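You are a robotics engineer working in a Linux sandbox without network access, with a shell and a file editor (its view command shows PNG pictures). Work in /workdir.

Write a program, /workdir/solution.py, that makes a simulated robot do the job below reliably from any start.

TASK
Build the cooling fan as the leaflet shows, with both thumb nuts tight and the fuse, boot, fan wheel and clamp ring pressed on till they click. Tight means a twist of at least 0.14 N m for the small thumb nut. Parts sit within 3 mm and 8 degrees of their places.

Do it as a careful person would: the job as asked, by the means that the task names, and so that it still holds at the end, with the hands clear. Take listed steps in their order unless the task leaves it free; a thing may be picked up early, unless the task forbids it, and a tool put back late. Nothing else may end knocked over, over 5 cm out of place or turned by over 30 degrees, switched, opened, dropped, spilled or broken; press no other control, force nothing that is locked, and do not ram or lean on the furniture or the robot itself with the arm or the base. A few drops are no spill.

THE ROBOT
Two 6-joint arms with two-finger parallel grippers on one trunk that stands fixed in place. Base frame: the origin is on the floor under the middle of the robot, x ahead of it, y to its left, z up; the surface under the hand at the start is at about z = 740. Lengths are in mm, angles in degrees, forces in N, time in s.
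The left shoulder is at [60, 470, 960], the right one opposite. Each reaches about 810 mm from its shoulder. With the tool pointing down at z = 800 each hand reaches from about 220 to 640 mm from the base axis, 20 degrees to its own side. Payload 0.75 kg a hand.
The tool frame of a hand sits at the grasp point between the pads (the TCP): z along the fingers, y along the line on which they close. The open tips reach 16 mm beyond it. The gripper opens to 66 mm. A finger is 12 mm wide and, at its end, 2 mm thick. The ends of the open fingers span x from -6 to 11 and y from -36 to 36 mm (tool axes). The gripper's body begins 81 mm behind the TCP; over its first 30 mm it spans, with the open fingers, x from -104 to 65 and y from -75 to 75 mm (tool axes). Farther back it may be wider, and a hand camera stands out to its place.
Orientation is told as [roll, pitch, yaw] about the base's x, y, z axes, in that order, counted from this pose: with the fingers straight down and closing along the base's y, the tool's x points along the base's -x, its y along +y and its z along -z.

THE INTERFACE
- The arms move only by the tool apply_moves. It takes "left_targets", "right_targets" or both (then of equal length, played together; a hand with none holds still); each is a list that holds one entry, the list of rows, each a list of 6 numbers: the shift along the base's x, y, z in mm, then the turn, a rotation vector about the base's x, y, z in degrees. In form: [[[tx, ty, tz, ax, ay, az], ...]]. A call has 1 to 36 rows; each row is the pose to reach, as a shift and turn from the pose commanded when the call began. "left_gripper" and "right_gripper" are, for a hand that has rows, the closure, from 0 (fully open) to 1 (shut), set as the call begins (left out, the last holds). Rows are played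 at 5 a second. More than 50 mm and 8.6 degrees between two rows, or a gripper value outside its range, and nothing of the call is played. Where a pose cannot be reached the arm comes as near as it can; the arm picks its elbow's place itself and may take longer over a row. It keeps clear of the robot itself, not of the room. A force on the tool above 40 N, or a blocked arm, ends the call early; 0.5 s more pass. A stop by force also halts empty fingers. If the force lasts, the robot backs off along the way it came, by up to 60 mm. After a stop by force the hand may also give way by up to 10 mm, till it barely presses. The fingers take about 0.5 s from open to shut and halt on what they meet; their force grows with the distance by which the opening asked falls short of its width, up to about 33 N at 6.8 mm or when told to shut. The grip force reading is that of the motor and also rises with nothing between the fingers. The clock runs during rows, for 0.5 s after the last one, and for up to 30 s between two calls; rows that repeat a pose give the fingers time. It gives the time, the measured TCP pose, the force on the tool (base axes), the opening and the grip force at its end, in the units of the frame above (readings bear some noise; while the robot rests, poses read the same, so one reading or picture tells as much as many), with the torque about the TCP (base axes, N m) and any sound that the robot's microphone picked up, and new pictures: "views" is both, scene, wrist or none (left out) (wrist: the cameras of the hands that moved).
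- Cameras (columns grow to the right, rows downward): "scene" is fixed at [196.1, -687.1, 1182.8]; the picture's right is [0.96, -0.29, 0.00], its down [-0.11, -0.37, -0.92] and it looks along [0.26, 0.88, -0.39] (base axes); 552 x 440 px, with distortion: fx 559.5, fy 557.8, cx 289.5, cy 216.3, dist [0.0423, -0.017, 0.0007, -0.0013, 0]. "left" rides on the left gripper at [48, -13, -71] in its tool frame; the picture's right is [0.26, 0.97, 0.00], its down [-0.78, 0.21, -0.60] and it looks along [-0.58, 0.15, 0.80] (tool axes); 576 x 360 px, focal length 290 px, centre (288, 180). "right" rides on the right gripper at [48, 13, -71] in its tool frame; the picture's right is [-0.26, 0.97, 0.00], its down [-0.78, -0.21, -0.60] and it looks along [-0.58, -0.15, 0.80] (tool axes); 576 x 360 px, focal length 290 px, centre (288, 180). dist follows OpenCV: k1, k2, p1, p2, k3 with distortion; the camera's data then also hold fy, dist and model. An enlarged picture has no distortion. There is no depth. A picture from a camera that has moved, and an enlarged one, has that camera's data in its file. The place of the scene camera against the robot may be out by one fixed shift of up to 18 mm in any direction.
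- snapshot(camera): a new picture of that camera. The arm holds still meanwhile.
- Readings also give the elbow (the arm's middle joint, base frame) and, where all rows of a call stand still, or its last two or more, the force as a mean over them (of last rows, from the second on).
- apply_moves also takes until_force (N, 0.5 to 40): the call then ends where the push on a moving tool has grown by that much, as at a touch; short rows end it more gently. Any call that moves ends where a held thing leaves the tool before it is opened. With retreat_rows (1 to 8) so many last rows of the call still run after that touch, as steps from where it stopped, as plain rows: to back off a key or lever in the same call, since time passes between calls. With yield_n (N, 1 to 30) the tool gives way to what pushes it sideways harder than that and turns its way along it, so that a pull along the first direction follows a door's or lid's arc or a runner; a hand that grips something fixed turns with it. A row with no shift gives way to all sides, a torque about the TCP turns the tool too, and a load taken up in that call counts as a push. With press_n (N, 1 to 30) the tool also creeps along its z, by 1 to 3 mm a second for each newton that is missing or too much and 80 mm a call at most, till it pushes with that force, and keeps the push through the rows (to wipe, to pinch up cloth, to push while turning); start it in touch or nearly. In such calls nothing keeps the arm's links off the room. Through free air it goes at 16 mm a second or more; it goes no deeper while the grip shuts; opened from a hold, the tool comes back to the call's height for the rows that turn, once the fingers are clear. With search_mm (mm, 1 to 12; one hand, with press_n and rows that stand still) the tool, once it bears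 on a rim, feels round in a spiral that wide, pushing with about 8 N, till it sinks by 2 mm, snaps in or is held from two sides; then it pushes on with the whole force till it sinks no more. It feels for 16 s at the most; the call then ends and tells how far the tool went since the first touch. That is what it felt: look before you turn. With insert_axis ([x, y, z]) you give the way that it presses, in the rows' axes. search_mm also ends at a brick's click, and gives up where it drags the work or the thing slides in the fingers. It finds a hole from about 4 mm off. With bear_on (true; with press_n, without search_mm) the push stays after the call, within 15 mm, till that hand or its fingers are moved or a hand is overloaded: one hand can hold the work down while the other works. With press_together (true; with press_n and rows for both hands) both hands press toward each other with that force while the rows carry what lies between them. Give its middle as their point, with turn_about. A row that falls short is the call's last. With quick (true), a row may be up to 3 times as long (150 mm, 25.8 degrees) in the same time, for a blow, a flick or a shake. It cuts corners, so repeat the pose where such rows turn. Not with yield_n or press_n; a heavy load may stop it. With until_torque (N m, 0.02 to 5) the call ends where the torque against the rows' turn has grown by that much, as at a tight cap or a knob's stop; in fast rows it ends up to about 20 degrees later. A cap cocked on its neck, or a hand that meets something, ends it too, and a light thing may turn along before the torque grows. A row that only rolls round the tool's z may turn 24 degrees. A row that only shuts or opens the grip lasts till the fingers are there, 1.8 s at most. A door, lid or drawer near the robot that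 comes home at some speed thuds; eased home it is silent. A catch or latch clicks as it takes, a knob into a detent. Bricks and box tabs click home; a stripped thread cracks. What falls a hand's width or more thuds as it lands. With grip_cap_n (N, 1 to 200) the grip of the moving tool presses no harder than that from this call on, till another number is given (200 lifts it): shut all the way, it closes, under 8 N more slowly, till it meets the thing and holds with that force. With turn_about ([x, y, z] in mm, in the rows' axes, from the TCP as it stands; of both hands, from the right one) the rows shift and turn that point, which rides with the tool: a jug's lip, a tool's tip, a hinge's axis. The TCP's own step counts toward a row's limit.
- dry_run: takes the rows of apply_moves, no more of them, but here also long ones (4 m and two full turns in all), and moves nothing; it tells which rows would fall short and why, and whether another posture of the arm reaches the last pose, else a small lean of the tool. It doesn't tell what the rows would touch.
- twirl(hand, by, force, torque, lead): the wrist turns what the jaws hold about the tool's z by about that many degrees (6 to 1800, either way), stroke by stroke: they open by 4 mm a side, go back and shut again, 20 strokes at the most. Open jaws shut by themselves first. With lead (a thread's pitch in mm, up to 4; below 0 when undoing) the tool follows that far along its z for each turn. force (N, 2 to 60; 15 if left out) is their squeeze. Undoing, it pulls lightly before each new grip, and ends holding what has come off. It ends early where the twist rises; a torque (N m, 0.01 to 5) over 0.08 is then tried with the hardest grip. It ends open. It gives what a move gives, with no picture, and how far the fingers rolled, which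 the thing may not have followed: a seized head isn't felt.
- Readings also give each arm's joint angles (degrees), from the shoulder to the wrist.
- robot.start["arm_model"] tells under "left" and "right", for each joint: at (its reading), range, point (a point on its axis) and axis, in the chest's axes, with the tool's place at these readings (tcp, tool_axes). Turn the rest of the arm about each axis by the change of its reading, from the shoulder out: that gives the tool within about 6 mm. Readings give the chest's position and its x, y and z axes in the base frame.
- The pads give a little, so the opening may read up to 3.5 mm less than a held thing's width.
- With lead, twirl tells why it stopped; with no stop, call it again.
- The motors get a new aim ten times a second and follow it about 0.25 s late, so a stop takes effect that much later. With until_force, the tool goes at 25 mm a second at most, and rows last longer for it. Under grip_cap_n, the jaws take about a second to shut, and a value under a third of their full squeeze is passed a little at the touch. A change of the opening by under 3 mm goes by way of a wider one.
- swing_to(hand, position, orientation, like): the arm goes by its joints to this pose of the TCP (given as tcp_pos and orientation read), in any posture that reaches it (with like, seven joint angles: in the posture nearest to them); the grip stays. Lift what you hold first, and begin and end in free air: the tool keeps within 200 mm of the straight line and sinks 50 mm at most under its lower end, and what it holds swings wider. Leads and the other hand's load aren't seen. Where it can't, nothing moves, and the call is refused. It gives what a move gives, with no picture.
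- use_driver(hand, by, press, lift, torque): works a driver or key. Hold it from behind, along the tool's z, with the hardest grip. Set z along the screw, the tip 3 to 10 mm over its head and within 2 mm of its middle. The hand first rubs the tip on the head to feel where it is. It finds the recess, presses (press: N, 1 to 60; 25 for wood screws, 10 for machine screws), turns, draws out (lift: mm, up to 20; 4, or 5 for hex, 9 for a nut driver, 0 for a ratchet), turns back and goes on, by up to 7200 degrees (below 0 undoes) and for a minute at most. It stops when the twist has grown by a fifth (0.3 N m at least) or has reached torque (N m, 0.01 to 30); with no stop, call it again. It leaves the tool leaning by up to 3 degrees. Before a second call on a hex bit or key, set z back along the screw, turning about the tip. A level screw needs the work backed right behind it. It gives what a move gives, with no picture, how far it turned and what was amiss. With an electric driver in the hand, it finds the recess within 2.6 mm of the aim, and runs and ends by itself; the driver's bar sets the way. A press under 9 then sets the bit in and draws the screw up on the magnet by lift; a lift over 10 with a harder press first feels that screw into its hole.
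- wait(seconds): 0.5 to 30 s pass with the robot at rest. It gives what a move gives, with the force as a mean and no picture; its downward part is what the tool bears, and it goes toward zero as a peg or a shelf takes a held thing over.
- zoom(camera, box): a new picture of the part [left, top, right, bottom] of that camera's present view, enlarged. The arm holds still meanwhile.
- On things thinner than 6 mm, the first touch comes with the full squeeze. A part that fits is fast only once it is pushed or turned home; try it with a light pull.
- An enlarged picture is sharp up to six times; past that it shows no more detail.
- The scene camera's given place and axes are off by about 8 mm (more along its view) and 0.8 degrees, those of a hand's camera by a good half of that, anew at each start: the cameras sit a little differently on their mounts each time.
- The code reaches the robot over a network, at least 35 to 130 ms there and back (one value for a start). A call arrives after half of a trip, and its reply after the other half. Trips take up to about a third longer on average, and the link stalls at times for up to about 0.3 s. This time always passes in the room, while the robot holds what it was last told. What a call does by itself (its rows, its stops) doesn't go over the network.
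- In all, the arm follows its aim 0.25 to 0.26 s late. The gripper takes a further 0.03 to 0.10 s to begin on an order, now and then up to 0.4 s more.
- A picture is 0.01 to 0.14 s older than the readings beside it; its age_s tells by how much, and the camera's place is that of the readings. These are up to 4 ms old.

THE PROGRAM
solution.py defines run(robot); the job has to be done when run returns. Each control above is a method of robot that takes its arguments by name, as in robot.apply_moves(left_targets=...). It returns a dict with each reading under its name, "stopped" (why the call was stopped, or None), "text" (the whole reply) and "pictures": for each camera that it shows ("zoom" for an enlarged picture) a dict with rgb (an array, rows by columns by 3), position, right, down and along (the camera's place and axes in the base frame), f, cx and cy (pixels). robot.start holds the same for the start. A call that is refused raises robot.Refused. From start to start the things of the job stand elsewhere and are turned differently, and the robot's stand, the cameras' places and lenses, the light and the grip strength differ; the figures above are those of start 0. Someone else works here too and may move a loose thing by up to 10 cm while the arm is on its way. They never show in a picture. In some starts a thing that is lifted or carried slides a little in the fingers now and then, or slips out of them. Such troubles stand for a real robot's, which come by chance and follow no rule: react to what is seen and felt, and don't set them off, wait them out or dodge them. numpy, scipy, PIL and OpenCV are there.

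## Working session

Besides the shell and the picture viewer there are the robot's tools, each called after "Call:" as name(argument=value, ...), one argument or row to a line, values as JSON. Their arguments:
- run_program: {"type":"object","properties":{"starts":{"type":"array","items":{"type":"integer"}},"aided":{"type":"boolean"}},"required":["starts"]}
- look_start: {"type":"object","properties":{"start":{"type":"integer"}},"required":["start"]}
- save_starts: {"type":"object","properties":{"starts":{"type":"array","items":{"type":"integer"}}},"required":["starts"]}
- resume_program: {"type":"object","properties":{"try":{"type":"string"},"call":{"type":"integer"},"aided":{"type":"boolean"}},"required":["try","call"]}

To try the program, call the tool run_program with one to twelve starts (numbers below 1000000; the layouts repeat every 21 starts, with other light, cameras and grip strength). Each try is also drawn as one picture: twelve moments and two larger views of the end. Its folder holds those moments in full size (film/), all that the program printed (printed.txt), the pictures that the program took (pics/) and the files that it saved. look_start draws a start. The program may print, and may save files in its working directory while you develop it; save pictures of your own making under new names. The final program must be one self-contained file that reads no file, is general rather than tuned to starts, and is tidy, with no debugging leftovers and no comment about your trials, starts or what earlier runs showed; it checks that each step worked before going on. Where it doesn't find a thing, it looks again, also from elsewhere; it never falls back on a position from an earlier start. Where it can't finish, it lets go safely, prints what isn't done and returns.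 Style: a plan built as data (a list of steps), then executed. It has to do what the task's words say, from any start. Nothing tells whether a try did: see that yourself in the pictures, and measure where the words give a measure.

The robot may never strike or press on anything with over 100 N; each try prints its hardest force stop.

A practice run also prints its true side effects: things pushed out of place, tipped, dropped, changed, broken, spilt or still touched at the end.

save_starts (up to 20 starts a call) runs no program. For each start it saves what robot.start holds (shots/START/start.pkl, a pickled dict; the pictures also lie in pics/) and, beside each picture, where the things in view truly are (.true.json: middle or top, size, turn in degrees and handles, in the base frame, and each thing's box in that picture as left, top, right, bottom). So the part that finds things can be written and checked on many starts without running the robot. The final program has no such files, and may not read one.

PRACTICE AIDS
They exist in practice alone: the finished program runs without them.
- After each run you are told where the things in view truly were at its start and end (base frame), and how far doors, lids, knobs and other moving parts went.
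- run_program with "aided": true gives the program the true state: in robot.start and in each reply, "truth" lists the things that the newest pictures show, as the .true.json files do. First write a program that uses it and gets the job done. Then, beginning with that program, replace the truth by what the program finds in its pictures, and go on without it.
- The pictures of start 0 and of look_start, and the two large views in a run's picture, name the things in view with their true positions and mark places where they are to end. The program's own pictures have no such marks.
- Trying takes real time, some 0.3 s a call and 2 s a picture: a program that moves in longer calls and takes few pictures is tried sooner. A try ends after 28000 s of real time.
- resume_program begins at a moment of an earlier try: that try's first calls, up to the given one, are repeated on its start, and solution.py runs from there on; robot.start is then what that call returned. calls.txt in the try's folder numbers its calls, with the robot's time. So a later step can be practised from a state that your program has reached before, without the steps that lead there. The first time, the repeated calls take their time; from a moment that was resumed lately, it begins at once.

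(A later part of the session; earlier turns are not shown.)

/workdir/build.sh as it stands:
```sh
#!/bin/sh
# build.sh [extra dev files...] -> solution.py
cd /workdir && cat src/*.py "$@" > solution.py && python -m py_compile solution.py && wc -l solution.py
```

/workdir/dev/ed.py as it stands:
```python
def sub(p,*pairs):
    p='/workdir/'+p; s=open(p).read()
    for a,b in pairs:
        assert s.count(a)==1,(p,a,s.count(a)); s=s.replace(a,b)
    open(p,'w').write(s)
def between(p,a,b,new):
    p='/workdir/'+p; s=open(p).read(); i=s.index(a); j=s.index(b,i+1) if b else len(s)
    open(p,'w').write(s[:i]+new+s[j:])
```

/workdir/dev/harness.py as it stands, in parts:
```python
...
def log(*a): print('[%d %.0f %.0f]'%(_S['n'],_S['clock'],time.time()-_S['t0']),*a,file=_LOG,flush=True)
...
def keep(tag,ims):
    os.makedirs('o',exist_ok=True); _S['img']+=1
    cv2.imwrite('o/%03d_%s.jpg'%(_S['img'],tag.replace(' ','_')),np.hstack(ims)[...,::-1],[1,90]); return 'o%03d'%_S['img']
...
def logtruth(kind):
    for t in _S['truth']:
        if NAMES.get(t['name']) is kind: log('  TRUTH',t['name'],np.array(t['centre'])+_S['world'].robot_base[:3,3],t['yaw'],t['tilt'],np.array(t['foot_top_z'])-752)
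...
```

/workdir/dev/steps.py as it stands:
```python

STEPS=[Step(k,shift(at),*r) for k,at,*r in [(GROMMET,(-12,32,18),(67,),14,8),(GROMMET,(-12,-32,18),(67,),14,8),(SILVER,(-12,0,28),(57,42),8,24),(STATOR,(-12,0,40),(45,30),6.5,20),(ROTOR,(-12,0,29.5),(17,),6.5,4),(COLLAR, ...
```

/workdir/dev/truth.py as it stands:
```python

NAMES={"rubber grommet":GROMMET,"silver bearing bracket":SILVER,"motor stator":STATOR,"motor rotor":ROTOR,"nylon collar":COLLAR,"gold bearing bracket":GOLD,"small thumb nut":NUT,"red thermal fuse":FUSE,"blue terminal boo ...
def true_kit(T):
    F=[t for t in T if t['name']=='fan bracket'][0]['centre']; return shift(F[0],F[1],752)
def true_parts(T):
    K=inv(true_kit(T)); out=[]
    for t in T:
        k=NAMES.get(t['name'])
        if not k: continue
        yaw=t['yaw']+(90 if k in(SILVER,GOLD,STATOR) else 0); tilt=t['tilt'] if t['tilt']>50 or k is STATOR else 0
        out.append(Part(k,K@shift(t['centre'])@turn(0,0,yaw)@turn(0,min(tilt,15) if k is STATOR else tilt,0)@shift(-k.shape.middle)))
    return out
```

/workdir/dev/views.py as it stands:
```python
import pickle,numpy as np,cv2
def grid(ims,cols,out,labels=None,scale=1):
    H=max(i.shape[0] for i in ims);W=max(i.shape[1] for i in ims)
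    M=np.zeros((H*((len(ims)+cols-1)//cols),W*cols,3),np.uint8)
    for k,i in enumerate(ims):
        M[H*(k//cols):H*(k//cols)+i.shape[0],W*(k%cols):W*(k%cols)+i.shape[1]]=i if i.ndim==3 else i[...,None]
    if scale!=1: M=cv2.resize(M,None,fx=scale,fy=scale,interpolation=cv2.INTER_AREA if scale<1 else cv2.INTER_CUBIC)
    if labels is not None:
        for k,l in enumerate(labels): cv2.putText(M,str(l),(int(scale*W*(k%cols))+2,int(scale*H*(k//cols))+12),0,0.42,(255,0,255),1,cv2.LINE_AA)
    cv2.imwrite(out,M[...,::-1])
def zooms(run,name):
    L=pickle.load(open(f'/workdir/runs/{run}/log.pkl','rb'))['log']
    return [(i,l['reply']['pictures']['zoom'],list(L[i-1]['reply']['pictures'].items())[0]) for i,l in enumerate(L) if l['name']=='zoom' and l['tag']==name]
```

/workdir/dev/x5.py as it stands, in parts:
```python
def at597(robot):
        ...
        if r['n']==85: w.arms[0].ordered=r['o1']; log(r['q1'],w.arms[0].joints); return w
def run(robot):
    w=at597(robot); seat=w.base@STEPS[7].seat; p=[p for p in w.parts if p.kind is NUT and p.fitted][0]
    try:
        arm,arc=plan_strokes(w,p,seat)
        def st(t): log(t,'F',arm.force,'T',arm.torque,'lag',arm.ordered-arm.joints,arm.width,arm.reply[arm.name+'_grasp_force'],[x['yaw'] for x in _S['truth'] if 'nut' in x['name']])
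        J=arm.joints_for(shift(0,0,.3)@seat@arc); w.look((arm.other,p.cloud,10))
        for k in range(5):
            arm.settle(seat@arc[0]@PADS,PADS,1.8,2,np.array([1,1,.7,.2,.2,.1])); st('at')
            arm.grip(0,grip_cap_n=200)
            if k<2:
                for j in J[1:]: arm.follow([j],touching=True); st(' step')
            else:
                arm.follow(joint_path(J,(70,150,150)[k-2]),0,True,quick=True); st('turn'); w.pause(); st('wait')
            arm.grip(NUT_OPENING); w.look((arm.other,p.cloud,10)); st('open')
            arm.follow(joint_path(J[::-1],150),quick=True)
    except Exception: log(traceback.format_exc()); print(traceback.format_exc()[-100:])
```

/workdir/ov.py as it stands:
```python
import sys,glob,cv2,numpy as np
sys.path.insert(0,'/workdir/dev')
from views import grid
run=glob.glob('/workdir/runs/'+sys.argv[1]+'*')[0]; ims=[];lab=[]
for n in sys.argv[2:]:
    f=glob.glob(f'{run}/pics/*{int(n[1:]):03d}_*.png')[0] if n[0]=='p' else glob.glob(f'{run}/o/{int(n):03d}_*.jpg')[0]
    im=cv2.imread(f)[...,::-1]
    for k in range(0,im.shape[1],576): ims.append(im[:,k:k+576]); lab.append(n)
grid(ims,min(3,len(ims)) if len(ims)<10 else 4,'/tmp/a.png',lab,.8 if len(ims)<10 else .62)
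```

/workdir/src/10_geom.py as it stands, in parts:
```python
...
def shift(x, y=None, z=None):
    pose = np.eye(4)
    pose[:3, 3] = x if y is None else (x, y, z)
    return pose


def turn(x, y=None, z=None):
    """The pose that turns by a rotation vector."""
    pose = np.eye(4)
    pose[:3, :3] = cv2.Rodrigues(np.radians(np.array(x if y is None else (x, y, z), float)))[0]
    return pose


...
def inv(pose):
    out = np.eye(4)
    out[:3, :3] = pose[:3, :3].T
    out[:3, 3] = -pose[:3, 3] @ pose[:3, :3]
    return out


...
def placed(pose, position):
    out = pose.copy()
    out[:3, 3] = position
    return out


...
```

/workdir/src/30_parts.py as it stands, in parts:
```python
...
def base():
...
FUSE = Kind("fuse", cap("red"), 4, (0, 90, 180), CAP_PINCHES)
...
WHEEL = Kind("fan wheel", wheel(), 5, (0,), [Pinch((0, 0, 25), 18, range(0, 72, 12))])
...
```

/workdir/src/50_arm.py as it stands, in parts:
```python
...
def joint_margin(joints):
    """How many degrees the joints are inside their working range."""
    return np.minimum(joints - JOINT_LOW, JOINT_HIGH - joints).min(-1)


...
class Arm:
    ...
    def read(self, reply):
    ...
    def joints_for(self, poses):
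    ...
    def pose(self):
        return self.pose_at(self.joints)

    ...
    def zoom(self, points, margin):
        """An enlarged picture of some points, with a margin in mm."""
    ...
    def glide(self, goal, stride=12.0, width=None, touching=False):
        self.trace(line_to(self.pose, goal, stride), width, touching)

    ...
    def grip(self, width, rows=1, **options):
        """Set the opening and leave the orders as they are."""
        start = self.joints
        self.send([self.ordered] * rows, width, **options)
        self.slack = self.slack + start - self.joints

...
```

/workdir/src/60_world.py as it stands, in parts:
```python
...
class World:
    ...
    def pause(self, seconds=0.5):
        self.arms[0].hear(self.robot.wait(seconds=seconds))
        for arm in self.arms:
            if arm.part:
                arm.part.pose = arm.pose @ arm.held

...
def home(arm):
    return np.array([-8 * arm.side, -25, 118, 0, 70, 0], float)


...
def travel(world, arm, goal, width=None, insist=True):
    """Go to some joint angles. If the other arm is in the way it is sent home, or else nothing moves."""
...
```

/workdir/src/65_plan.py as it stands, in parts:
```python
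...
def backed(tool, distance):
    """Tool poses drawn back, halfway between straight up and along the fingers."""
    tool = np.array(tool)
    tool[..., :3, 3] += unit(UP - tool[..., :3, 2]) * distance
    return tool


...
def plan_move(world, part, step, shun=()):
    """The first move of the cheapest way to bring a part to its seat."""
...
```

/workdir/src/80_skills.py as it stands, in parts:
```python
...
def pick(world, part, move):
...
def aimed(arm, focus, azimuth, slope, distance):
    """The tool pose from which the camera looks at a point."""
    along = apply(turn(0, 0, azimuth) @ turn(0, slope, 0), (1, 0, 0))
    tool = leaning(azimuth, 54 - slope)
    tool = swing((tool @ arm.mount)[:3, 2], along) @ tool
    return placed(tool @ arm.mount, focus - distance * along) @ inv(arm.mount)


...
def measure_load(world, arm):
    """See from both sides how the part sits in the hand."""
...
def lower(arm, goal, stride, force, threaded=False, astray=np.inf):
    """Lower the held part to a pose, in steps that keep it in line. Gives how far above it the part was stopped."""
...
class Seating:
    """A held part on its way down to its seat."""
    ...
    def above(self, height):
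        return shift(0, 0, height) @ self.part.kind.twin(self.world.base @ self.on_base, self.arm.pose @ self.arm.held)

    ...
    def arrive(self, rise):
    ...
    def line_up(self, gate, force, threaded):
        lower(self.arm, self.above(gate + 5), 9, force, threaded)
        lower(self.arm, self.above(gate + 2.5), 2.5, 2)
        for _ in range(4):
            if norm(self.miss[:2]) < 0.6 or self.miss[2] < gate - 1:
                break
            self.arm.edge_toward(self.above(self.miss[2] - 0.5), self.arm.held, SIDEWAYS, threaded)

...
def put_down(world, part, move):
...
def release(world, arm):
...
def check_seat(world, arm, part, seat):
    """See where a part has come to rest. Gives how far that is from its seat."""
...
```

```bash
cd /workdir
python - <<'EOF'
exec(open('dev/ed.py').read())
between('dev/x5.py','def run(robot)',None,'''def show(w,arm):
    o=arm.other; f=np.array([-130,0,230.]); best=[]
    for az in range(-180,180,15):
      for spin in range(0,360,30):
        for tl in (60,75,90):
          P=shift(f)@turn(0,0,az)@turn(0,tl,0)@turn(0,0,spin); T=P@inv(arm.held); V=aimed(o,f,az,0,200)
          best.append((min(joint_margin(arm.joints_for(T)),joint_margin(o.joints_for(V)),15)+tl/10,len(best),T,V))
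    _,_,T,V=max(best); travel(w,arm,arm.joints_for(T)); travel(w,o,o.joints_for(V),66); w.pause()
    keep('under',[o.zoom(arm.part.cloud,8).rgb]); travel(w,o,home(o))
def run(robot):
    w=at597(robot); a=w.arms[0]; a.glide(backed(a.pose,50)); a.grip(66,grip_cap_n=200)
    for i in range(9,13):
      try:
        st=STEPS[i]; k=st.kind; p=[p for p in w.parts if p.kind is k and not p.fitted][0]
        while True:
            m=plan_move(w,p,st); pick(w,p,m); logtruth(k)
            if m.is_last: break
            put_down(w,p,m); logtruth(k)
        if k in(FUSE,WHEEL): show(w,m.arm)
        s=Seating(w,m.arm,m.end); s.arrive(st.gates[0]); s.line_up(st.gates[0],4,False); lower(m.arm,s.above(-20),2.5,20); measure_load(w,m.arm); logtruth(k)
        release(w,m.arm); p.fitted=True
        log('SEATED',check_seat(w,m.arm,p,placed(w.base@st.seat,p.pose[:3,3]))); logtruth(k)
        if k is WHEEL: STEPS[12].seat[2,3]=p.pose[2,3]+30
      except Exception:
        log(traceback.format_exc()); print(traceback.format_exc()[-100:])
        for a in w.arms:
            if a.part: release(w,a)
''')
EOF
./build.sh dev/truth.py dev/harness.py dev/steps.py dev/x5.py
```

```text
1841 solution.py
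```

Call:
resume_program(
  try="025_start7",
  call=597,
  aided=true,
)

```text
start 7: the program ran to its end; ended at 951 s after 213 calls; force stops 0; side effects: none; picture: runs/027_start7/film.png
truly, at the start (base frame, mm): rubber grommet middle [442.0, 192.0, 757.0], turned 92.0 degrees; rubber grommet middle [485.0, 141.0, 757.0], turned 31.0 degrees; silver bearing bracket middle [605.0, 312.0, 754.0], turned 108.0 degrees; motor stator middle [399.0, 78.0, 762.0], turned 74.0 degrees; motor rotor middle [606.0, 220.0, 793.0], turned 97.0 degrees; nylon collar middle [333.0, -55.0, 744.0], turned -137.0 degrees; gold bearing bracket middle [436.0, -190.0, 762.0], turned 88.0 degrees; small thumb nut middle [507.0, -265.0, 761.0], turned 131.0 degrees; small thumb nut middle [477.0, -135.0, 761.0], turned -178.0 degrees; red thermal fuse middle [434.0, -267.0, 760.0], turned -176.0 degrees; blue terminal boot middle [579.0, -90.0, 760.0], turned -24.0 degrees; fan wheel middle [645.0, -252.0, 772.0], turned -126.0 degrees; clamp ring middle [320.0, 14.0, 744.0], turned 105.0 degrees; fan bracket middle [562.0, 10.0, 794.0], turned -90.0 degrees; fan job board middle [555.0, 10.0, 752.0], turned -90.0 degrees
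truly, at the end (base frame, mm): rubber grommet middle [550.0, 42.0, 775.0], turned 46.0 degrees; rubber grommet middle [550.0, -22.0, 775.0], turned 73.0 degrees; silver bearing bracket middle [550.0, 10.0, 786.0], turned 91.0 degrees; motor stator middle [567.0, 11.0, 803.0], turned -89.0 degrees; motor rotor middle [550.0, 10.0, 823.0], turned 81.0 degrees; nylon collar middle [550.0, 10.0, 813.0], turned -77.0 degrees; gold bearing bracket middle [549.0, 10.0, 818.0], turned 90.0 degrees; small thumb nut middle [550.0, 42.0, 836.0], turned -166.0 degrees; small thumb nut middle [477.0, -135.0, 761.0], turned -178.0 degrees; red thermal fuse middle [588.0, 22.0, 830.0], turned -134.0 degrees; blue terminal boot middle [587.0, -1.0, 830.0], turned -48.0 degrees; fan wheel middle [645.0, -252.0, 772.0], turned -126.0 degrees; clamp ring middle [551.0, 9.0, 833.0], turned 71.0 degrees; fan bracket middle [562.0, 10.0, 794.0], turned -90.0 degrees; fan job board middle [555.0, 10.0, 752.0], turned -90.0 degrees; fan leaflet middle [816.0, 94.0, 873.0], turned -89.0 degrees
le(f"the fingers missed the {part.kind.name}")
<run_path>.Trouble: the fingers missed the fan wheel
```

```bash
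cd /workdir; grep -E "PLAN|SEATED|TRUTH|BASE|TEXT|Trouble|Stopped|Error" runs/027_start7/log.txt | cut -c1-150; ls runs/027_start7/o | grep under
```

```text
[2 734 4] PLAN fuse [-128. -277.    8.] right (0, 0, 11.5) az -176 lean 5 -> [-200.  -60.  -12.] az -150 lean 5 [54. 52. 65. -1. 68. 24.] 25
[17 748 16]   TRUTH red thermal fuse [-127. -277.   43.] -177.0 1 [34. 51.]
[29 764 28]   TRUTH red thermal fuse [-202.  -59.   -4.] -149.0 0 [-12.   5.]
[29 764 28] PLAN fuse [-202.  -59.   -4.] left (0, 0, 11.5) az -16 lean 35 -> [28.  9. 64.] az -44 lean 35 [-40.  55.  50.  -4.  39.   9.] 0.0
[45 784 40]   TRUTH red thermal fuse [-202.  -57.   25.] -149.0 1 [16. 33.]
[57 810 65]   BASE MOVED [ 0.34 -1.15  0.  ] tilt [0. 0.] yaw 0.7
[84 830 115]   TRUTH red thermal fuse [26. 10. 77.] -138.0 4 [68. 86.]
[91 836 124] SEATED [-0.27 -0.32  0.18  0.27  0.37 -6.97]
[91 836 124]   TRUTH red thermal fuse [26. 10. 78.] -136.0 0 [69. 86.]
[91 836 125] PLAN boot [  17. -100.    8.] right (0, 0, 11.5) az 20 lean 40 -> [ 26. -12.  64.] az 45 lean 40 [42. 58. 47.  3. 36. -7.] 0.0
[106 852 135]   TRUTH blue terminal boot [  18. -102.   39.] -25.0 0 [30. 47.]
[135 878 197]   TRUTH blue terminal boot [ 25. -11.  78.] -48.0 8 [69. 87.]
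[142 884 210] SEATED [-1.35 -1.33  4.69  0.6   0.94 35.28]
[142 884 210]   TRUTH blue terminal boot [ 25. -11.  78.] -48.0 8 [69. 87.]
[142 884 210] PLAN fan wheel [  83. -262.   20.] right (0, 0, 25) az -6 lean 35 -> [-12.  -1.  95.] az 48 lean 35 [44. 53. 46.  1. 47. -5.] 0.0
    raise Trouble(f"the fingers missed the {part.kind.name}")
<run_path>.Trouble: the fingers missed the fan wheel
[158 902 225] PLAN clamp ring [-242.    4.   -8.] left (0, 0, 6.2) az -15 lean 30 -> [-12.  -1. 125.] az -44 lean 30 [-43.  50.  47.  -1.  51.   2.] 0
[173 917 236]   TRUTH clamp ring [-241.    4.   23.] 104.0 1 [19. 28.]
[206 945 261]   TRUTH clamp ring [-11.  -1. 106.] 71.0 0 [101. 110.]
[213 950 266] SEATED [ 8.07  1.76  3.91  5.68 -6.03 -2.68]
[213 950 266]   TRUTH clamp ring [-11.  -1.  81.] 71.0 0 [77. 86.]
008_under.jpg
```

```bash
cd /workdir; python ov.py 027_start7 8 10 11; sed -n '/PLAN fan wheel/,/Traceback/p' runs/027_start7/log.txt | grep -v bearings | cut -c1-140; sed -n '/o010/,/o011/p' runs/027_start7/log.txt | grep -v bearings | cut -c1-100
```

```text
[142 884 210] PLAN fan wheel [  83. -262.   20.] right (0, 0, 25) az -6 lean 35 -> [-12.  -1.  95.] az 48 lean 35 [44. 53. 46.  1. 47. -5.] 
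[143 887 211]   travel right [ 28.  44.  74. -36.  37.  59.] True
[146 888 213]  refit o020 fan wheel sc 0.36 sh 0.71 gr 5.4 [  84.93 -262.62    3.37] tilt [-3.   0.3] yaw -123.3 moved [ 1.87 -0.75  3.87 -0
[147 890 213]     glide [  72.55 -261.82   57.76] miss [-0.76  2.97  1.    0.13  0.12  0.37] F [2.  0.3 3.2]
[149 891 215]  refit o021 fan wheel sc 0.37 sh 0.86 gr 8.2 [  89.56 -264.23    3.54] tilt [-1.3 -0.3] yaw -120.0 moved [ 4.63 -1.61  0.17  0
[150 893 216]     glide [  83.02 -264.46   44.41] miss [-0.59  1.37  0.2  -0.21 -0.    0.02] F [-6.2 -3.6  2.4]
[151 894 216]     edge [  89.  -266.4   28.1] [-0.1  0.1 -0.2] p0 F [-8 -3  2] 31.9
[152 894 217]     edge [  89.9 -263.6   28.4] [ 0.7 -0.1  0.2] p0 F [-6 -3  2] 31.9
[153 895 217]     edge [  88.5 -265.2   27.8] [0.3 0.5 0. ] p0 F [-6 -4  2] 31.9
[154 896 217]     edge [  89.5 -264.5   28.9] [ 0.5  0.5 -0.1] p0 F [-7 -3  2] 31.9
[155 898 221]   grip 0.0 -> 19.1 5.2 moved [ 0.53 -0.12  0.56 -0.09 -0.04  0.54]
[156 899 222]   grip 0.0 -> 18.7 20.2 moved [ 0.32  0.2   0.12  0.24  0.01 -0.22]
[157 900 224]   grip 32.0 -> 31.7 0.1 moved [ 0.15 -0.61  0.33 -0.08 -0.17 -0.26]
[158 902 224]     glide [  72.75 -265.46   82.48] miss [-0.07 -1.72 -1.51 -0.24  0.06 -0.18] F [ 7.9  3.4 -4.1]
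[158 902 224] Traceback (most recent call last):
[64 815 76]  refit o010 fuse sc 0.77 sh 0.95 gr -4.7 [26.03 10.28 76.7 ] tilt [-1.3  2. ] yaw -89.2 
[65 816 79]     edge [26.8 10.5 74.9] [-1.2 -0.9 -0. ] p0 F [-7  7  0] 14.3
[66 817 80]     edge [27.4 10.8 75.6] [-0.9 -0.8 -0.1] p0 F [-9  6  1] 14.3
[67 818 82]     edge [27.1  9.8 73.7] [-0.9 -0.4 -0.2] p0 F [-5  3  0] 14.3
[68 819 84]     edge [26.9  9.9 72.9] [-0.7 -0.3 -0.3] p0 F [-9  6  1] 14.3
[69 820 86]     edge [26.6 10.2 72.8] [-0.7 -0.1 -0.3] p0 F [-7  6  1] 14.3
[70 820 88]     edge [26.5 10.2 72.4] [-0.8  0.  -0.3] p0 F [-7  5  3] 14.3
[71 821 90]     edge [26.7 10.3 71.2] [-0.9  0.1 -0.3] p0 F [-3  3  5] 14.3
[72 822 92]     edge [27.  10.1 71. ] [-0.9 -0.1 -0.2] p0 F [-2  2  6] 14.3
[73 823 94]     edge [26.9 10.2 70.8] [-0.9 -0.  -0.2] p0 F [-6  4  8] 14.3
[74 824 96]     edge [26.9 10.1 70.5] [-1.   0.1  0. ] p2 F [-5  6 10] 14.3
[75 824 98]     edge [27.1 10.  70.1] [-1.1  0.2  0.2] p5 F [ 4 -2 15] 14.3
[76 825 100]     edge [27.2 10.  70. ] [-1.1  0.2 -0. ] p8 F [-2  3 18] 14.3
[77 827 103]     edge [25.1 11.5 64.4] [-0.7  0.9  0.7] p13 F [ 2 -1 21] 10.3
[78 828 106]     edge [26.1 10.5 64. ] [-0.9  0.5  0.5] p6 F [-12  11  19] 10.3
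[79 828 108]     edge [26.2 10.3 63.7] [-1.   0.7  0.5] p9 F [-4  5 24] 10.3
[80 829 110]     edge [26.1 10.4 63.6] [-0.9  0.7  0.4] p14 F [-8  7 25] 10.3
[84 830 115]  refit o011 fuse sc 0.45 sh 0.57 gr -1.0 [23.96 10.44 64.63] tilt [-0.9  3. ] yaw -89.4
```

View /tmp/a.png

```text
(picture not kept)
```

```bash
cd /workdir; wc -l src/*.py dev/*.py
```

```text
    98 src/10_geom.py
   166 src/20_shape.py
   172 src/30_parts.py
    87 src/35_hand.py
   231 src/40_vision.py
   274 src/50_arm.py
   220 src/60_world.py
   193 src/65_plan.py
   212 src/80_skills.py
    29 src/85_nuts.py
    38 dev/base.py
    35 dev/cal1.py
    21 dev/cal2.py
     8 dev/ed.py
    37 dev/fake.py
    26 dev/geo1.py
    22 dev/geo2.py
    31 dev/geo3.py
    19 dev/geo4.py
    24 dev/geo5.py
    24 dev/geo6.py
    37 dev/geo7.py
   107 dev/harness.py
    30 dev/kin.py
    68 dev/lib.py
    14 dev/plans.py
     2 dev/steps.py
    12 dev/truth.py
    13 dev/views.py
    16 dev/x1.py
    19 dev/x2.py
    13 dev/x3.py
    24 dev/x4.py
    38 dev/x5.py
  2360 total
```

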